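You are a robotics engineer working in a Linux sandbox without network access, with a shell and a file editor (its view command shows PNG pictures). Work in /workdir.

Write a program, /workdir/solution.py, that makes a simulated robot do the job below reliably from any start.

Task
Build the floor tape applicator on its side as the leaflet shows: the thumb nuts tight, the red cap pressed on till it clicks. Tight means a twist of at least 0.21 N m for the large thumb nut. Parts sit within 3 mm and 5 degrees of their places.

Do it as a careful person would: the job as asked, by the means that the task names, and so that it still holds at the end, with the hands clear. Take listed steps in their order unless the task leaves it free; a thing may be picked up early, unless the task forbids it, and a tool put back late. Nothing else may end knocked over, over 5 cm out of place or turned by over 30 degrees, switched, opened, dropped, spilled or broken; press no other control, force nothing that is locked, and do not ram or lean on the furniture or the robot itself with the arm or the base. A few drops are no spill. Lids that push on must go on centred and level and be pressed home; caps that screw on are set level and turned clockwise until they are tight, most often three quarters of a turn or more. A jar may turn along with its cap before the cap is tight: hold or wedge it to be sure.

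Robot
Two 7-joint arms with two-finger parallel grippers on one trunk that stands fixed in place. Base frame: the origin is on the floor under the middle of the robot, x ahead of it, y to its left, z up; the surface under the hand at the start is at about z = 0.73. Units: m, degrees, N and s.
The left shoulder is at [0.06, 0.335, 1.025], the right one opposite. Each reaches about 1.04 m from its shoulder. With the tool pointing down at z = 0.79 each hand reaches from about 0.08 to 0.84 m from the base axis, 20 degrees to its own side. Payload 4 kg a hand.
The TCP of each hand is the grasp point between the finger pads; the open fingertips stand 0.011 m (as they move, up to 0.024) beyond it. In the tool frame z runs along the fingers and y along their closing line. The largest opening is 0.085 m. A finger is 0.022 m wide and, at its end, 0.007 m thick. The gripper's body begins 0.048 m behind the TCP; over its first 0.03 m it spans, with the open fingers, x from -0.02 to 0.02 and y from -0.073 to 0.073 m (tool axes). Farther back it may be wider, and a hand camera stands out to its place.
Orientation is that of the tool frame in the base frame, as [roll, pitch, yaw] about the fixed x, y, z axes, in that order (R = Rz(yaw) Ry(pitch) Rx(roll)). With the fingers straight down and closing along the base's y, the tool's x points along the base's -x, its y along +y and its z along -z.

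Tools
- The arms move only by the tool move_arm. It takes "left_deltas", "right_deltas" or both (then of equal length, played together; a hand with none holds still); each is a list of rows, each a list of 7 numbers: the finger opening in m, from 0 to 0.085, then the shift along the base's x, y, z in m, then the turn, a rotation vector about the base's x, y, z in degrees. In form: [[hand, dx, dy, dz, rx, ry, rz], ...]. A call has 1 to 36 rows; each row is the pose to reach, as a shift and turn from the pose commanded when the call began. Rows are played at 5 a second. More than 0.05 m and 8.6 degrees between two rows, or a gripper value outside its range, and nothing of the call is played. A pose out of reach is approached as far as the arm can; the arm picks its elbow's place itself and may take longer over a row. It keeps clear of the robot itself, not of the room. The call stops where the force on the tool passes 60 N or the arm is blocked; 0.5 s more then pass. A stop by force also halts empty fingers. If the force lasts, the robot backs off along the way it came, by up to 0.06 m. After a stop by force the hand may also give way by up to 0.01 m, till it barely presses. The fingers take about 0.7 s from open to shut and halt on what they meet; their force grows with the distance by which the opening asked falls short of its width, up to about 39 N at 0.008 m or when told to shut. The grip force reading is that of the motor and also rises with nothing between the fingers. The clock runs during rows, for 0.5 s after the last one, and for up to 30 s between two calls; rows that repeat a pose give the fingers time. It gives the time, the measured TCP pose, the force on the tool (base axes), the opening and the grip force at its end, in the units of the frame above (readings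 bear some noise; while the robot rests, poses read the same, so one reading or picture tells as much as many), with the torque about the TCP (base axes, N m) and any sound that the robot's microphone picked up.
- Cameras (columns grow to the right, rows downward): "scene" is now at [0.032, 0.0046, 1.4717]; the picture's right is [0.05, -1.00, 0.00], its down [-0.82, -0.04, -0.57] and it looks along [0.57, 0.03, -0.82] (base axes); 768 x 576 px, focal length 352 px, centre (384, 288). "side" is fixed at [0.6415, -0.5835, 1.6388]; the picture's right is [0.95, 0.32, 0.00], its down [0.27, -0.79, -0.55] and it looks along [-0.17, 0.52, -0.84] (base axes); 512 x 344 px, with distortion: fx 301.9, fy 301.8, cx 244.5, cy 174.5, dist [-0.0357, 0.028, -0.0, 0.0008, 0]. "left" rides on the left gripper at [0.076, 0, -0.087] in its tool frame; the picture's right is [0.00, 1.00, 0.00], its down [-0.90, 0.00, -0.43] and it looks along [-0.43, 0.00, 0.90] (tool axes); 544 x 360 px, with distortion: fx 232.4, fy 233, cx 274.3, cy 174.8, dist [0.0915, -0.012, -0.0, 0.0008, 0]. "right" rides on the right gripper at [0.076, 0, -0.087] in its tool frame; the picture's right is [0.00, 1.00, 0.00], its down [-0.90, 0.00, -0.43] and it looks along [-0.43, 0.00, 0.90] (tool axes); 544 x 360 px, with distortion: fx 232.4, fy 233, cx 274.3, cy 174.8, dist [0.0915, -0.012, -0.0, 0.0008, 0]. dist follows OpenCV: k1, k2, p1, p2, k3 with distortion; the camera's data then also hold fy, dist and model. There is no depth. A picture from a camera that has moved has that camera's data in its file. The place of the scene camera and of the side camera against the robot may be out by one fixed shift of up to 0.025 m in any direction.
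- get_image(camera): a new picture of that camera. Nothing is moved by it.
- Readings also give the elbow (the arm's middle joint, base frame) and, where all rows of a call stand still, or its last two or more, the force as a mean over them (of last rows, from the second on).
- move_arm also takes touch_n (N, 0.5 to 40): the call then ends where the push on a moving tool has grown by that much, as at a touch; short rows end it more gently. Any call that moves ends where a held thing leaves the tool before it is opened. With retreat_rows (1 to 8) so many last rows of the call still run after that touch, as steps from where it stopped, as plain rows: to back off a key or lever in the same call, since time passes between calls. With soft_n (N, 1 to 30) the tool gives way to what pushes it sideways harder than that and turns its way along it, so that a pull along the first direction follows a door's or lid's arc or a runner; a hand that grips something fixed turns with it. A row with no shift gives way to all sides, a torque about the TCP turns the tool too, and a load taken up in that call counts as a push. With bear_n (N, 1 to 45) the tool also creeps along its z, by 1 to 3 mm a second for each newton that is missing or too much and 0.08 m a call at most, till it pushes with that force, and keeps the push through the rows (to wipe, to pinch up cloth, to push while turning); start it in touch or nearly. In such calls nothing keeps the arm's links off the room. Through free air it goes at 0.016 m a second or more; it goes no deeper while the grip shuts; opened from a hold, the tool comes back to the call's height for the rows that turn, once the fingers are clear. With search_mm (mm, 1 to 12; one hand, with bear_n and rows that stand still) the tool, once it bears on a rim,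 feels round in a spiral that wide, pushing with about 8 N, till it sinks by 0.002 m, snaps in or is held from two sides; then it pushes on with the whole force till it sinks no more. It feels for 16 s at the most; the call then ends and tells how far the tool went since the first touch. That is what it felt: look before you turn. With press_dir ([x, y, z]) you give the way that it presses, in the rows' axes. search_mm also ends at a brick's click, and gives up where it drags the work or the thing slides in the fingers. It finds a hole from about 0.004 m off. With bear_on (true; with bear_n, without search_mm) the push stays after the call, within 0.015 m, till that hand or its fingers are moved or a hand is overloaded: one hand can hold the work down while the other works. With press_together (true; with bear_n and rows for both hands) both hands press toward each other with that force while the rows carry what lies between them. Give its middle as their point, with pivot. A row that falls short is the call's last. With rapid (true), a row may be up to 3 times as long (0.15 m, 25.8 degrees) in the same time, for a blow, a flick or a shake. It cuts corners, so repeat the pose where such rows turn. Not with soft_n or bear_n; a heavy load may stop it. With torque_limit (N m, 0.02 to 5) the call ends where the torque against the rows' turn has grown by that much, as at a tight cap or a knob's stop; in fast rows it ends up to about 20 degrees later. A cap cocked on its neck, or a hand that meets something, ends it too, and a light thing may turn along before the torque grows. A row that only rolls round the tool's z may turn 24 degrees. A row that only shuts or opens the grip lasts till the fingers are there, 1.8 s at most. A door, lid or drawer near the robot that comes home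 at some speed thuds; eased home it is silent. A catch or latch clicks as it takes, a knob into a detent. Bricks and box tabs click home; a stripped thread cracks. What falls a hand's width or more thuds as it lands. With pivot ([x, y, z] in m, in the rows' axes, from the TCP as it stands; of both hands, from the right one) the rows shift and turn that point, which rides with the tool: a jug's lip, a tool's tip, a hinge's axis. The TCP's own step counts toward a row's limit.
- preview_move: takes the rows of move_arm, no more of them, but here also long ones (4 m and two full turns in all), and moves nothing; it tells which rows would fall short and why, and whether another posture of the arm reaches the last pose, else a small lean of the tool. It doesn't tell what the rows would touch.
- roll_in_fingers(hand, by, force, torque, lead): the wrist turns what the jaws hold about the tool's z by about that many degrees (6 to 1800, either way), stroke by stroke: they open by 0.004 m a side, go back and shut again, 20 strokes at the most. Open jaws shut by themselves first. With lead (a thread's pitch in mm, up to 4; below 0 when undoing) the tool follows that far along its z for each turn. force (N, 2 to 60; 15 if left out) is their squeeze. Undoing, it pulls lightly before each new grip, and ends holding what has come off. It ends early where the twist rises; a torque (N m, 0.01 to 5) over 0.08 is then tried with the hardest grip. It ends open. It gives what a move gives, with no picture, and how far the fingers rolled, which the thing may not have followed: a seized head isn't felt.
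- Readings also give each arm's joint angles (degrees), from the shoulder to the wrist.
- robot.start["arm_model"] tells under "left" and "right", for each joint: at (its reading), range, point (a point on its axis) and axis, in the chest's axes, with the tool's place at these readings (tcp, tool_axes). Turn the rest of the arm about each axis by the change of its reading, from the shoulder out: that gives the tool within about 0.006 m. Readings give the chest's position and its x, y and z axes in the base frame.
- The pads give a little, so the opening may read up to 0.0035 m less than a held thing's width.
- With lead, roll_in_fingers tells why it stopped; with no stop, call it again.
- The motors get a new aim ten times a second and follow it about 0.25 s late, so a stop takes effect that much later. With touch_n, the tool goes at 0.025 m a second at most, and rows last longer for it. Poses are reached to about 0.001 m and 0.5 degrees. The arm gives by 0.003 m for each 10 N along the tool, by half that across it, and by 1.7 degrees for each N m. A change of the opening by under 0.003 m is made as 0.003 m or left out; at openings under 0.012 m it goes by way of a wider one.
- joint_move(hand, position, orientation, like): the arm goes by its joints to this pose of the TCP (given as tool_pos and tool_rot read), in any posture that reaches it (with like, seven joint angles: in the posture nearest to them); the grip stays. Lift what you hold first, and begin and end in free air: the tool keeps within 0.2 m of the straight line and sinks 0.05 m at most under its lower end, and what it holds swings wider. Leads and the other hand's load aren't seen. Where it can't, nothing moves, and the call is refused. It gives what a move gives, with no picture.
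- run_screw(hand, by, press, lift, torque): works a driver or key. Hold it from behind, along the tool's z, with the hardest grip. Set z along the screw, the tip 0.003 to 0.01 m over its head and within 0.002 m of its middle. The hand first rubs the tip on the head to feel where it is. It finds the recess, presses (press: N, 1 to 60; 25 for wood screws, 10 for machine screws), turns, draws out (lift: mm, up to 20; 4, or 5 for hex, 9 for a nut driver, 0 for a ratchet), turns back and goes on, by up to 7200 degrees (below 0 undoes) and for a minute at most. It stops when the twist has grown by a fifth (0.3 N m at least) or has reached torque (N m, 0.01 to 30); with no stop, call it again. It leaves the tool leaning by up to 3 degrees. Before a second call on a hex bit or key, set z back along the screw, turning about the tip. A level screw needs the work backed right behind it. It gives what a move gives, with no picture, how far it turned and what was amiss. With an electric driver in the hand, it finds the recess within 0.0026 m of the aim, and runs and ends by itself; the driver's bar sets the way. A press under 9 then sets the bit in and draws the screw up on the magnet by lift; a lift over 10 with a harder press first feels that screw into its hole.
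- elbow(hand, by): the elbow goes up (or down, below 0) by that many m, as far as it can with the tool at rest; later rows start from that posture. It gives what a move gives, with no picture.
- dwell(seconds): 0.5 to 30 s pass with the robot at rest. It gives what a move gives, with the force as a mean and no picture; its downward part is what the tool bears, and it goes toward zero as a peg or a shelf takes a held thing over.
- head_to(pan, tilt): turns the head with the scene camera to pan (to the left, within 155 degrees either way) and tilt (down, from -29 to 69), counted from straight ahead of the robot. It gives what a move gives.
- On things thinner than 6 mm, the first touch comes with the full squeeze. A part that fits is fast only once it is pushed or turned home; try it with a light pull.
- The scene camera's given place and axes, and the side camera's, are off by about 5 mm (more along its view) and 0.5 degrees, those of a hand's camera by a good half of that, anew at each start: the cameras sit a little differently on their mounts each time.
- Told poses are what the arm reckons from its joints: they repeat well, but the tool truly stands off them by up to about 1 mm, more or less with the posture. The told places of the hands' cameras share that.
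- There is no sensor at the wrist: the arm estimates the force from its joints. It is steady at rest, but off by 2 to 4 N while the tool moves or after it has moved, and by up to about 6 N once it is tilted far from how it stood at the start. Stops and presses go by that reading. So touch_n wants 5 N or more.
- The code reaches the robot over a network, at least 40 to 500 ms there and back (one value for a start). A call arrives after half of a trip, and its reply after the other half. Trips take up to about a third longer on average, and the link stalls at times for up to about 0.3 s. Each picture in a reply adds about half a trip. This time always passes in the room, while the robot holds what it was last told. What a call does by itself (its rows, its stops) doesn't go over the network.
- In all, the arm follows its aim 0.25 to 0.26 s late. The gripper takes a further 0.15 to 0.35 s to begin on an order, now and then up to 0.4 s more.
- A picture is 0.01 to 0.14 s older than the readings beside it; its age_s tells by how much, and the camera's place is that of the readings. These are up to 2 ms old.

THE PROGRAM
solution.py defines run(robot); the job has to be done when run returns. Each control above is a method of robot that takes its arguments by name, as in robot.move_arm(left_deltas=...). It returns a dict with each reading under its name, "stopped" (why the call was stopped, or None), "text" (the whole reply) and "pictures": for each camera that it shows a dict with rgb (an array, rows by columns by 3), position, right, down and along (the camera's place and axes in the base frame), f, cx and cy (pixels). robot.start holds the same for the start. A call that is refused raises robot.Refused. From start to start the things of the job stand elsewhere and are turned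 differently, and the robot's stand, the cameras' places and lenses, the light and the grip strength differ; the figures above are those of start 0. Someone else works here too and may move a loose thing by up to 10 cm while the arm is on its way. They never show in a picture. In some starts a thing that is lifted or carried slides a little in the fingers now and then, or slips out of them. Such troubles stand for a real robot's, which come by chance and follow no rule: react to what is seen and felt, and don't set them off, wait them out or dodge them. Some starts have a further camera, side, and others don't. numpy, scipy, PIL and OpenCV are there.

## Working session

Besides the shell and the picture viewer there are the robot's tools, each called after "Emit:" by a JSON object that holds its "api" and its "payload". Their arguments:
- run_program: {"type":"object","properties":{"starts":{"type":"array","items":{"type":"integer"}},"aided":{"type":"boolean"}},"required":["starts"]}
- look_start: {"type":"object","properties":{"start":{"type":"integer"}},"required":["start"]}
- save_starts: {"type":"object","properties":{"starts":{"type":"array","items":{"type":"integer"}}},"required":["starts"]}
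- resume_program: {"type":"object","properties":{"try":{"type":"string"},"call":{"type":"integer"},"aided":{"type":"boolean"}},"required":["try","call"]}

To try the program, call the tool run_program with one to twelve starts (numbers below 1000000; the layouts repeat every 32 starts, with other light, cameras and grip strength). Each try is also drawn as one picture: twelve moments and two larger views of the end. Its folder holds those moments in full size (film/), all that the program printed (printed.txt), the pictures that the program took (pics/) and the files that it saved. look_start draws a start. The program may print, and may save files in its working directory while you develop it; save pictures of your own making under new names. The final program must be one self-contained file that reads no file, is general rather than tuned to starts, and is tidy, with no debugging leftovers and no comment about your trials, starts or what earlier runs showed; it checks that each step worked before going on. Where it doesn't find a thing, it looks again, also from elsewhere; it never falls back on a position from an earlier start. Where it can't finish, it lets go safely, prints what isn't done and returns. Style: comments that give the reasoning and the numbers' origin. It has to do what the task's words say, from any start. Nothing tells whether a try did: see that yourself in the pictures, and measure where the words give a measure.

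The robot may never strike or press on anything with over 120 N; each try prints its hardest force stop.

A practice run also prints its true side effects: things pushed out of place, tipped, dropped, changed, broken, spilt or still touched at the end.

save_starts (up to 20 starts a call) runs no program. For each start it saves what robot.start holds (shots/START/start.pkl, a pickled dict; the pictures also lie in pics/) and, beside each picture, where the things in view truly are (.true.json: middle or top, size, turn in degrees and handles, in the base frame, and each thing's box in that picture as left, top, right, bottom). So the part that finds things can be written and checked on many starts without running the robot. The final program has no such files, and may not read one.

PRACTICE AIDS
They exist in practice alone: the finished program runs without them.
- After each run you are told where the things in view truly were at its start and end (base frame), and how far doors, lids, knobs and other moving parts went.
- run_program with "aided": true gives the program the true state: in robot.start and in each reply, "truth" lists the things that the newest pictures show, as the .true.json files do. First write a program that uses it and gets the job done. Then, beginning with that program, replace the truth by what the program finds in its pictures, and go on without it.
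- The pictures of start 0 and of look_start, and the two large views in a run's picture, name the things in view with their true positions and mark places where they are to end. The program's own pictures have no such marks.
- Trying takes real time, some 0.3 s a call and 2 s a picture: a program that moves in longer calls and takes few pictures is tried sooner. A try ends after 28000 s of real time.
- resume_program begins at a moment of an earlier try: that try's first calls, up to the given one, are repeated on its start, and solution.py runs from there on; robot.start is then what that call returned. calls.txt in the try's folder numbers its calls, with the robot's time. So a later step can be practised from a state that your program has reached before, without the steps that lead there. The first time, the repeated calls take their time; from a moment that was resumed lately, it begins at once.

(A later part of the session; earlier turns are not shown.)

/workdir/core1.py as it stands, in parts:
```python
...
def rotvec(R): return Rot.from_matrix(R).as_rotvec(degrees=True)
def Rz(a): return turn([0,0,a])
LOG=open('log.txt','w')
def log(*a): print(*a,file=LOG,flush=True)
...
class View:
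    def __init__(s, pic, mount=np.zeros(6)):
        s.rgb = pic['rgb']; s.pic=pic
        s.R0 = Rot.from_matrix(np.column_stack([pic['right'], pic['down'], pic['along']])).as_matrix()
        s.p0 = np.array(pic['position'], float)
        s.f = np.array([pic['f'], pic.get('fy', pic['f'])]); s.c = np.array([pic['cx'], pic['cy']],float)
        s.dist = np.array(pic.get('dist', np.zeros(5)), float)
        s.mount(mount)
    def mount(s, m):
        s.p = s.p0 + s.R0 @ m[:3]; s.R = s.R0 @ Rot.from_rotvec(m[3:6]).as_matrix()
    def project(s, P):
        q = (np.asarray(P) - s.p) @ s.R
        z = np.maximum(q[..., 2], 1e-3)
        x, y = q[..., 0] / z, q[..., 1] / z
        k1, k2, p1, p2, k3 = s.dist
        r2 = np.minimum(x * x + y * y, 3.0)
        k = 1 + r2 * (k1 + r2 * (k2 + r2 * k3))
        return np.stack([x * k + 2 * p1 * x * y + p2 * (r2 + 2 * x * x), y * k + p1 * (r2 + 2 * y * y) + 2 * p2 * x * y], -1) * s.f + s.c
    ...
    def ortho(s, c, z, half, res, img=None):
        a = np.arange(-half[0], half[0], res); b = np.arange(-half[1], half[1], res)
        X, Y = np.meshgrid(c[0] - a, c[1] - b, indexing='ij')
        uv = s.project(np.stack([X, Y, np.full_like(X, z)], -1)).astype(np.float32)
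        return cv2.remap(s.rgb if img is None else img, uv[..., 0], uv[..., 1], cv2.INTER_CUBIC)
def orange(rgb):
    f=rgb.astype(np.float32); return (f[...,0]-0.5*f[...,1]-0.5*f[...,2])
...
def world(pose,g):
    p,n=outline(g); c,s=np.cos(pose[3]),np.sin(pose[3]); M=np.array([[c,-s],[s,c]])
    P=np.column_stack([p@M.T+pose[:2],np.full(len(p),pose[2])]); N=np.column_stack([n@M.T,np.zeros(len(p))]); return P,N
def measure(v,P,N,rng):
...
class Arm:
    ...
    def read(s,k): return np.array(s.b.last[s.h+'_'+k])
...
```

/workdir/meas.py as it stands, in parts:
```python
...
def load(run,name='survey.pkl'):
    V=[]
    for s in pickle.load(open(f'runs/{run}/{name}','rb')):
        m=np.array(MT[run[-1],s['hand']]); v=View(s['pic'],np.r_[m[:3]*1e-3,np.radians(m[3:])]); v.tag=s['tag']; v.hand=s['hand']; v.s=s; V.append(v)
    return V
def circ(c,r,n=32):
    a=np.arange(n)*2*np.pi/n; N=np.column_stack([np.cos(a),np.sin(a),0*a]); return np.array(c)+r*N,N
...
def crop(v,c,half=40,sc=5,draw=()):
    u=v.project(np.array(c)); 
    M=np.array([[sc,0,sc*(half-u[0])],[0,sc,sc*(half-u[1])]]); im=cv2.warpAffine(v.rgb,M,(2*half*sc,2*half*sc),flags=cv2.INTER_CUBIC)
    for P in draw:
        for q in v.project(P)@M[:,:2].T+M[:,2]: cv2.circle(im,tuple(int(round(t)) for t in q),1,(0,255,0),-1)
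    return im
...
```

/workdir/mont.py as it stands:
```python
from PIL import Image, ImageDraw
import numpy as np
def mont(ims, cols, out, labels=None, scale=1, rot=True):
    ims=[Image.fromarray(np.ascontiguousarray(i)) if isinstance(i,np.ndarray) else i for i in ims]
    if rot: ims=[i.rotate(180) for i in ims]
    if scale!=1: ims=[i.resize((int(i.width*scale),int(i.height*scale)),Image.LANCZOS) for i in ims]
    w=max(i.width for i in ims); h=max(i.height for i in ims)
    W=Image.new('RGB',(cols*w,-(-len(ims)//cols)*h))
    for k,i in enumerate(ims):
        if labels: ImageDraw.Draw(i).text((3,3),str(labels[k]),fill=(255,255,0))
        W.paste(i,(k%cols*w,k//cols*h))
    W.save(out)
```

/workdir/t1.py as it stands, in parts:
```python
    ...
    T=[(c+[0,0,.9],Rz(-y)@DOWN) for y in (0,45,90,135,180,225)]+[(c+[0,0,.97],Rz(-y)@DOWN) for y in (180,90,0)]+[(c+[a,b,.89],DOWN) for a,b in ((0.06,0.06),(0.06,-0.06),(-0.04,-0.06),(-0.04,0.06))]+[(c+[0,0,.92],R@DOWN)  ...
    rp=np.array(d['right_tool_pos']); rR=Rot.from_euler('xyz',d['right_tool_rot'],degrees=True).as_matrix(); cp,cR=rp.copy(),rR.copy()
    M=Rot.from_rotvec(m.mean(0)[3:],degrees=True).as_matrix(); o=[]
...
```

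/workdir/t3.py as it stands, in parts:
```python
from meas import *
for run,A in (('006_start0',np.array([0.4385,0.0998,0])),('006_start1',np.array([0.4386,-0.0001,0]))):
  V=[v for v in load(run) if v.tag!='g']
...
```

View /workdir/runs/007_start9/film.png

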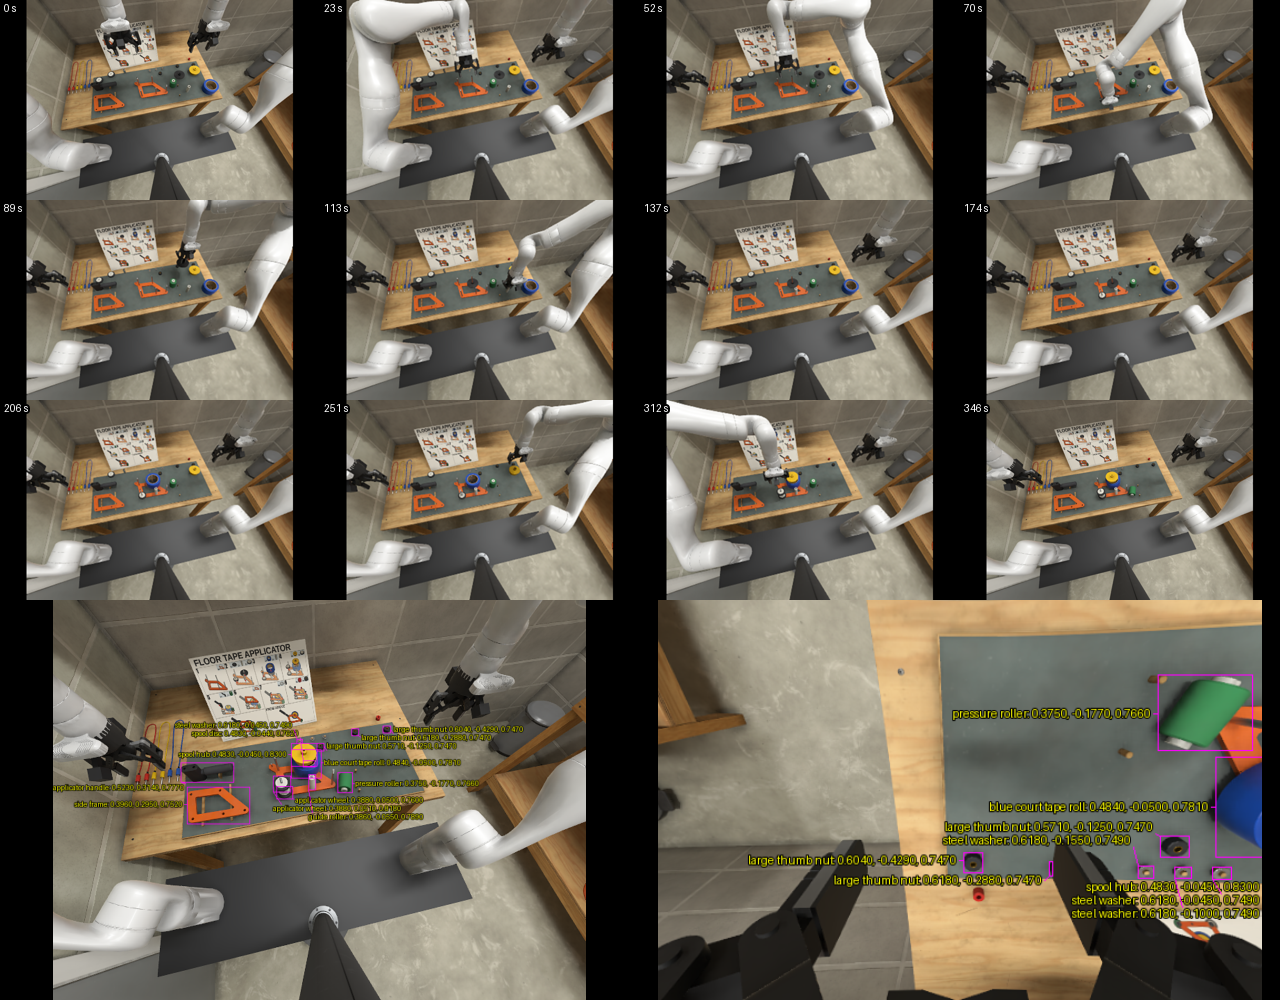

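View /workdir/v/a.png

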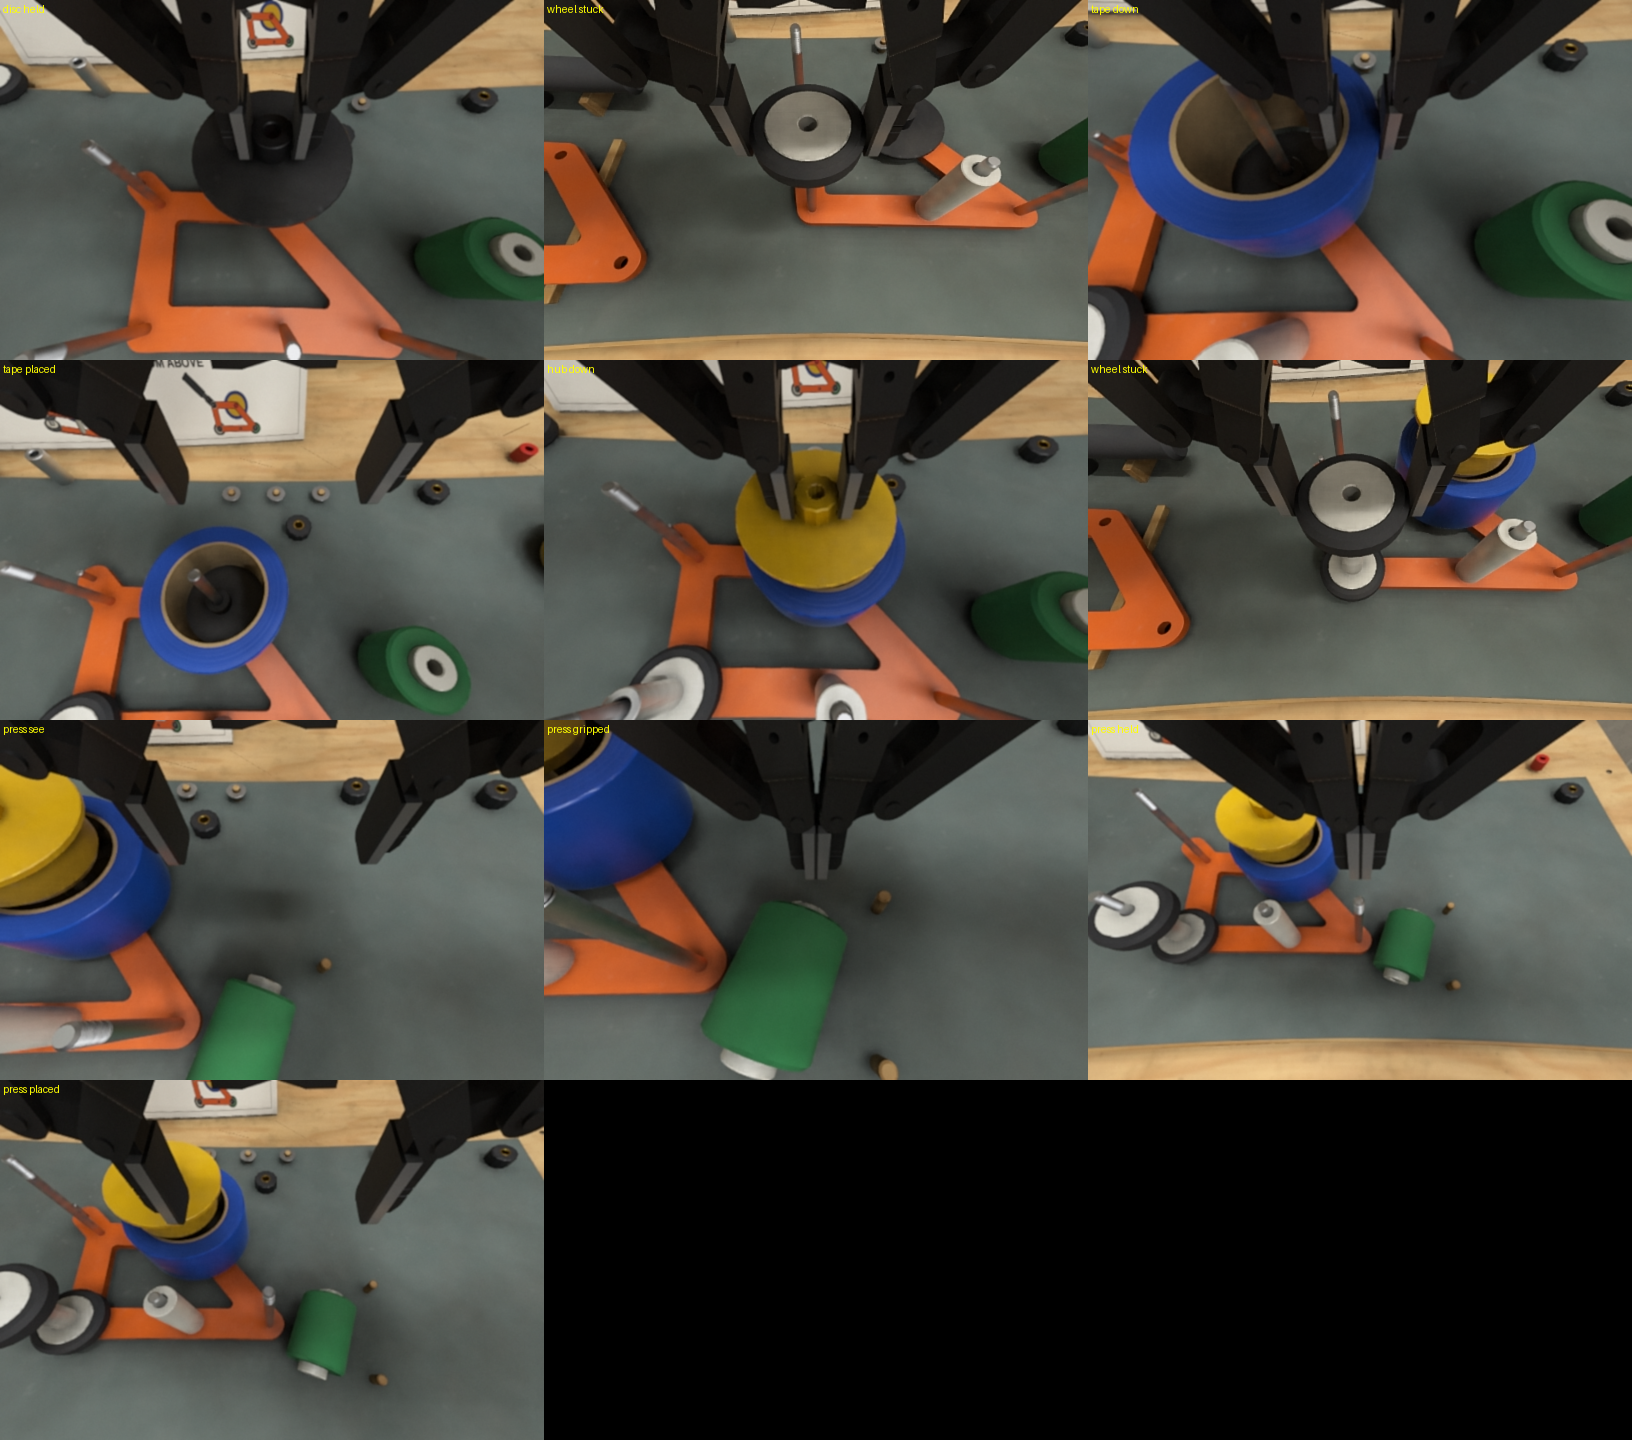

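```bash
cd /workdir; cat > t4.py <<'E'
import sys
src=open('core1.py').read().replace("LOG=open('log.txt','w')","LOG=None"); exec(src)
def cal(S,A0,free,show=False):
    V=[View(s['pic']) for s in S]
    for v in V: v.o=orange(v.rgb); v.f0=v.f.copy(); v.c0=v.c.copy(); v.d0=v.dist.copy()
    x=np.r_[A0,0.752,np.radians(-91.3),np.zeros(6),np.zeros(6)]
    w=np.array([0 if k in free else 1e4 for k in ('tilt','tilt','f','k','bias','zz')])
    def W(x):
        P,N=world(x[:4],G); c=P.mean(0); R=Rot.from_rotvec([x[10],x[11],0]).as_matrix(); return (P-c)@R.T+c,N
    def setv(v,x): v.mount(x[4:10]); v.f=v.f0*(1+x[12]); v.dist=v.d0+[x[13],0,0,0,0]
    for rng in (12,8,5,3,2,2):
        for v in V: setv(v,x)
        M=[measure(v,*W(x),rng) for v in V]
        def res(x):
            P,N=W(x); r=[]
            for v,(e,n,ok) in zip(V,M):
                setv(v,x); r.append(((v.project(P)-e)*n).sum(1)[ok]+x[14]*100)
            return np.r_[np.concatenate(r),x[10:]*w*100]
        o=least_squares(res,x,loss='soft_l1',f_scale=0.4,x_scale=1e-3); x=o.x
    print(free,x[:3]*1e3,np.degrees(x[3]).round(2),'m',x[4:7]*1e3,np.degrees(x[7:10]),'tilt',np.degrees(x[10:12]),'f%',(x[12]*100).round(2),'k',x[13].round(3),'b',(x[14]*100).round(2),np.median(abs(o.fun)).round(3))
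    if show:
        P,N=W(x); out=[]
        for v,(e,n,ok) in zip(V,M):
            f=lambda d:((v.project(P+d)-e)*n).sum(1)[ok]+x[14]*100
            o=least_squares(f,np.zeros(3),loss='soft_l1',f_scale=0.3,x_scale=1e-3); out.append(np.r_[o.x*1e3,np.median(abs(o.fun))])
        print(np.array(out).T)
S=pickle.load(open('runs/007_start9/shots.pkl','rb'))
for h in ('left','right'):
    T=[s for s in S if s['tag']=='cal' and s['hand']==h]
    for free in ((),('bias',),('bias','tilt'),('bias','f'),('bias','tilt','f','k')): cal(T,[0.3885,0.05],free,free==('bias',))
    m=np.array([s['rot'].T@(View(s['pic']).p-s['pos'])*1e3 for s in S if s['hand']==h][:25]); print('told mount',m.mean(0),m.std(0))
for r,y in (('006_start0',.1),('006_start1',0)):
  S=pickle.load(open(f'runs/{r}/survey.pkl','rb'))
  for h in ('left','right'):
    cal([s for s in S if s['hand']==h and s['tag'] not in('hand','g')],[0.4385,y],('bias','tilt','f','k'))
E
python3 t4.py
```

```text
() [388.37  49.03 750.92] -91.17 m [-3.9  -0.29  4.82] [-0.24  0.41  0.18] tilt [ 0. -0.] f% 0.0 k -0.0 b -0.0 0.128
('bias',) [388.39  49.03 751.29] -91.18 m [-3.92 -0.3   4.86] [-0.24  0.42  0.18] tilt [ 0. -0.] f% 0.0 k -0.0 b -0.13 0.137
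[[ 0.19 -0.11  0.29 -0.03 -0.12  0.02]
 [-0.2   0.29  0.16 -0.18 -0.07  0.  ]
 [-0.16 -0.18  0.07  0.2   0.2  -0.16]
 [ 0.09  0.09  0.09  0.08  0.09  0.07]]
('bias', 'tilt') [388.37  49.01 751.27] -91.18 m [-3.92 -0.37  4.86] [-0.26  0.42  0.19] tilt [ 0.02 -0.07] f% 0.0 k -0.0 b -0.13 0.134
('bias', 'f') [388.37  49.03 751.35] -91.17 m [-3.88 -0.36  3.18] [-0.26  0.41  0.16] tilt [-0. -0.] f% 0.75 k 0.0 b -0.18 0.134
('bias', 'tilt', 'f', 'k') [388.33  49.03 751.38] -91.16 m [-3.9  -0.3   2.69] [-0.25  0.41  0.16] tilt [-0.05 -0.16] f% 0.92 k 0.002 b -0.18 0.128
told mount [ 76.49  -1.29 -87.08] [0.83 1.75 0.95]
() [388.35  48.23 752.19] -91.08 m [0.2  0.44 2.12] [ 0.3   0.34 -0.04] tilt [-0.  0.] f% 0.0 k -0.0 b 0.0 0.082
('bias',) [388.36  48.24 751.98] -91.08 m [0.14 0.47 2.08] [ 0.3   0.35 -0.04] tilt [-0.  0.] f% 0.0 k -0.0 b 0.08 0.075
[[ 0.13 -0.   -0.01 -0.1   0.01 -0.12]
 [ 0.04  0.02 -0.05 -0.02  0.01 -0.01]
 [-0.29  0.02 -0.04  0.06  0.08  0.27]
 [ 0.06  0.06  0.05  0.07  0.08  0.06]]
('bias', 'tilt') [388.36  48.28 751.93] -91.08 m [0.11 0.44 2.08] [ 0.3   0.36 -0.04] tilt [-0.1  0. ] f% 0.0 k -0.0 b 0.08 0.073
('bias', 'f') [388.36  48.24 751.98] -91.08 m [0.15 0.49 1.98] [ 0.31  0.35 -0.04] tilt [-0.  0.] f% 0.04 k -0.0 b 0.08 0.073
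('bias', 'tilt', 'f', 'k') [388.36  48.28 751.89] -91.08 m [0.14 0.27 2.57] [ 0.27  0.35 -0.05] tilt [-0.1  -0.02] f% -0.12 k -0.004 b 0.09 0.071
told mount [ 75.94  -0.03 -86.19] [0.52 0.4  0.38]
('bias', 'tilt', 'f', 'k') [438.72  99.87 752.34] -91.4 m [-1.54  1.05 -3.56] [-0.05  0.17  0.02] tilt [-0.09  0.03] f% 0.03 k -0.001 b 0.03 0.093
('bias', 'tilt', 'f', 'k') [438.46  99.67 752.95] -91.33 m [ 1.25 -0.67  0.92] [ 0.07 -0.02 -0.03] tilt [-0.12 -0.07] f% -0.05 k 0.001 b -0.17 0.094
('bias', 'tilt', 'f', 'k') [438.73  -0.02 752.26] -91.42 m [ 2.27  1.79 -1.52] [0.12 0.15 0.07] tilt [ 0.   -0.02] f% -0.22 k -0.002 b 0.17 0.129
('bias', 'tilt', 'f', 'k') [438.43   0.03 752.36] -91.29 m [-0.09 -2.85  0.91] [-0.04 -0.   -0.  ] tilt [-0.08 -0.09] f% -0.17 k -0.003 b 0.1 0.105
```

```bash
cd /workdir; cat > t5.py <<'E'
src=open('core1.py').read().replace("LOG=open('log.txt','w')","LOG=None"); exec(src)
S=pickle.load(open('runs/007_start9/shots.pkl','rb'))
RIG=dict(left=np.array([.38837,.04903,.75092,np.radians(-91.169)]),right=np.array([.38835,.04823,.75219,np.radians(-91.075)]))
for h in ('left','right'):
  for s in S:
    if s['hand']!=h or s['n']>170: continue
    v=View(s['pic'],s['mount']); v.o=orange(v.rgb); t=s['rot'].T@(v.p0-s['pos'])*1e3; rr=rotvec(s['rot'].T@v.R0)
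    P,N=world(RIG[h],G); d=np.zeros(3); ok=[0]
    if s['tag'].split()[-1] in('held','stuck','cal','placed'):
      for rng in (4,2,1.5):
        e,n,ok=measure(v,P+d,N,rng); f=lambda d:((v.project(P+d)-e)*n).sum(1)[ok]
        o=least_squares(f,d,loss='cauchy',f_scale=0.3,x_scale=1e-3); d=o.x
      print(h,s['tag'].ljust(14),t,rr,'rig d',d*1e3,sum(ok),np.median(abs(o.fun)).round(2))
import glob
m=[]
for i in range(16):
    d=pickle.load(open(f'shots/{i}/start.pkl','rb'))
    m.append([Rot.from_euler('xyz',d[h+'_tool_rot'],degrees=True).as_matrix().T@(d['pictures'][h]['position']-np.array(d[h+'_tool_pos']))*1e3 for h in('left','right')])
print(np.mean(m,0),np.std(m,0))
E
python3 t5.py
```

```text
left cal            [ 77.1  -1.2 -86.2] [-19.94 -19.97  88.17] rig d [ 0.12 -0.24 -0.04] 127 0.1
left cal            [ 76.3  -0.8 -86.6] [-19.84 -19.65  88.57] rig d [-0.12  0.33 -0.21] 151 0.1
left cal            [ 77.1  -0.4 -86.8] [-20.09 -20.07  88.52] rig d [0.35 0.2  0.05] 154 0.09
left cal            [ 76.9  -0.2 -86.9] [-19.74 -20.03  88.41] rig d [-0.03 -0.14 -0.1 ] 162 0.08
left cal            [ 77.05  -1.4  -86.21] [-20.03 -20.05  88.12] rig d [-0.08 -0.06  0.04] 137 0.09
left cal            [ 77.02  -0.7  -87.2 ] [-19.83 -19.94  88.56] rig d [-0.03 -0.01 -0.04] 119 0.07
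left wheel held     [ 76.67  -0.38 -86.68] [-19.88 -19.82  88.64] rig d [-0.48 -0.64 -0.05] 40 0.08
left wheel stuck    [ 76.55  -0.82 -86.87] [-19.9  -19.94  88.36] rig d [-0.65 -0.75 -0.19] 38 0.07
left wheel placed   [ 76.7   -0.12 -86.2 ] [-19.91 -20.03  88.35] rig d [-0.4  -0.2  -0.56] 95 0.07
left spacer held    [ 76.77  -0.98 -86.44] [-19.92 -19.88  88.54] rig d [-0.29 -0.63 -0.58] 51 0.1
left spacer stuck   [ 76.95  -0.58 -86.87] [-19.88 -19.98  88.39] rig d [-0.48 -0.56 -0.31] 48 0.1
left spacer placed  [ 76.05  -0.79 -86.9 ] [-19.6  -19.62  88.55] rig d [-0.46 -0.69 -0.37] 92 0.06
right cal            [ 76.    0.2 -85.9] [-20.02 -19.9   88.35] rig d [ 0.17  0.05 -0.34] 125 0.06
right cal            [ 76.4   0.3 -86.2] [-19.88 -20.16  88.39] rig d [-0.01  0.02  0.05] 160 0.07
right cal            [ 76.7  -0.2 -85.8] [-20.29 -20.04  88.06] rig d [-0.01 -0.06 -0.05] 154 0.07
right cal            [ 76.6   0.1 -85.5] [-20.25 -20.22  88.48] rig d [-0.13 -0.02  0.28] 168 0.07
right cal            [ 76.25  -0.6  -86.15] [-19.89 -19.85  88.27] rig d [0.01 0.   0.15] 136 0.06
right cal            [ 76.92   0.   -86.31] [-20.05 -19.96  88.32] rig d [-0.08 -0.    0.19] 118 0.07
right disc held      [ 76.68  -0.   -86.08] [-19.96 -20.13  88.44] rig d [ 0.22 -0.27 -0.22] 95 0.06
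right disc placed    [ 75.64  -0.42 -86.8 ] [-19.79 -19.74  88.45] rig d [ 0.22 -0.44 -0.13] 64 0.07
right guide held     [ 76.01  -0.27 -85.82] [-19.96 -20.11  88.27] rig d [-0.04  0.08  0.15] 88 0.07
right guide placed   [ 75.33  -0.26 -86.  ] [-19.9  -19.93  88.38] rig d [-0.27 -0.29 -0.  ] 90 0.13
right tape held      [ 75.88   0.2  -86.06] [-19.78 -20.06  88.28] rig d [-0.06 -0.51  0.32] 79 0.11
right tape placed    [ 75.39  -0.01 -86.5 ] [-19.78 -19.91  88.32] rig d [-0.98 -1.8   1.55] 54 0.1
right hub held       [ 75.58  -0.5  -86.52] [-19.75 -19.81  88.4 ] rig d [ 0.53 -0.19 -0.14] 75 0.1
[[ 76.85  -0.67 -86.77]
 [ 76.25   0.21 -86.04]] [[0.21 0.18 0.21]
 [0.41 0.2  0.82]]
```

```bash
cd /workdir; cat > t6.py <<'E'
from meas import *
V=[v for v in load('006_start0') if v.tag=='hand']
def plane(v,o,e1,e2,a,b,res=0.0004,grid=0.01):
    A,B=np.meshgrid(np.arange(*a,res),np.arange(*b,-res)); uv=v.project(np.array(o)+A[...,None]*np.array(e1)+B[...,None]*np.array(e2)).astype(np.float32)
    im=cv2.remap((255*(v.rgb/255.)**0.6).astype(np.uint8),uv[...,0],uv[...,1],cv2.INTER_CUBIC)
    for t in np.arange(-.3,.3,grid):
        c=(255,0,0) if abs(t)<1e-6 else (255,255,0) if abs(t/0.05-round(t/0.05))<1e-6 else (0,255,0)
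        i=int(round((t-a[0])/res)); j=int(round((b[0]-t)/res))
        if 0<=i<im.shape[1]: im[::5,i]=c
        if 0<=j<im.shape[0]: im[j,::5]=c
    return im
ims=[plane(V[1],[.45,.09,.95],[1,0,0],[0,0,1],(-.085,.085),(.2,-.04)),plane(V[3],[.45,.09,.95],[1,0,0],[0,0,1],(-.085,.085),(.2,-.04)),plane(V[2],[.45,.1,.95],[1,0,0],[0,0,1],(-.11,.06),(.2,-.04))]
V=load('004_start0'); 
v=[v for v in V if v.tag=='tape'][0]; d=np.array([.625,-.384,.74])-v.p; d[2]=0; d/=np.linalg.norm(d)
ims.append(plane(v,[.625,-.384,.74],[d[1],-d[0],0],[0,0,1],(-.06,.06),(.11,-.05),0.0003))
mont(ims,4,'v/a.png',rot=False)
V=load('004_start0')+load('006_start0')
ims=[crop(v,[.625,-.384,.75],60,4,[circ([.6254,-.3837,.74],.037,40)[0],circ([.6254,-.3837,.77],.045,40)[0]]) for v in V if v.tag in('tape','disc','nut')][:0]
v=[v for v in V if v.tag=='handle'][0]
a=v.ortho((.573,.37),.814,(.03,.11),.00025); b=v.ortho((.573,.37),.777,(.03,.11),.00025)
ims=[(255*(x/255.)**0.55).astype(np.uint8) for x in (a,b)]
for im in ims: im[::40,::4]=255; im[::4,::40]=255
v=[v for v in V if v.tag=='frame'][1]
ims.append(plane(v,[.573,.37,.74],[0,-1,0],[0,0,1],(-.11,.11),(.11,-.03),0.00025))
v=[v for v in V if v.tag=='disc'][1]
ims.append(crop(v,[.6254,-.3837,.755],55,5,[circ([.6254,-.3837,.74],.037,40)[0],circ([.6254,-.3837,.77],.045,40)[0]])[::-1,::-1])
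mont(ims,2,'v/b.png',rot=False)
E
python3 t6.py
```

```text
(no output)
```

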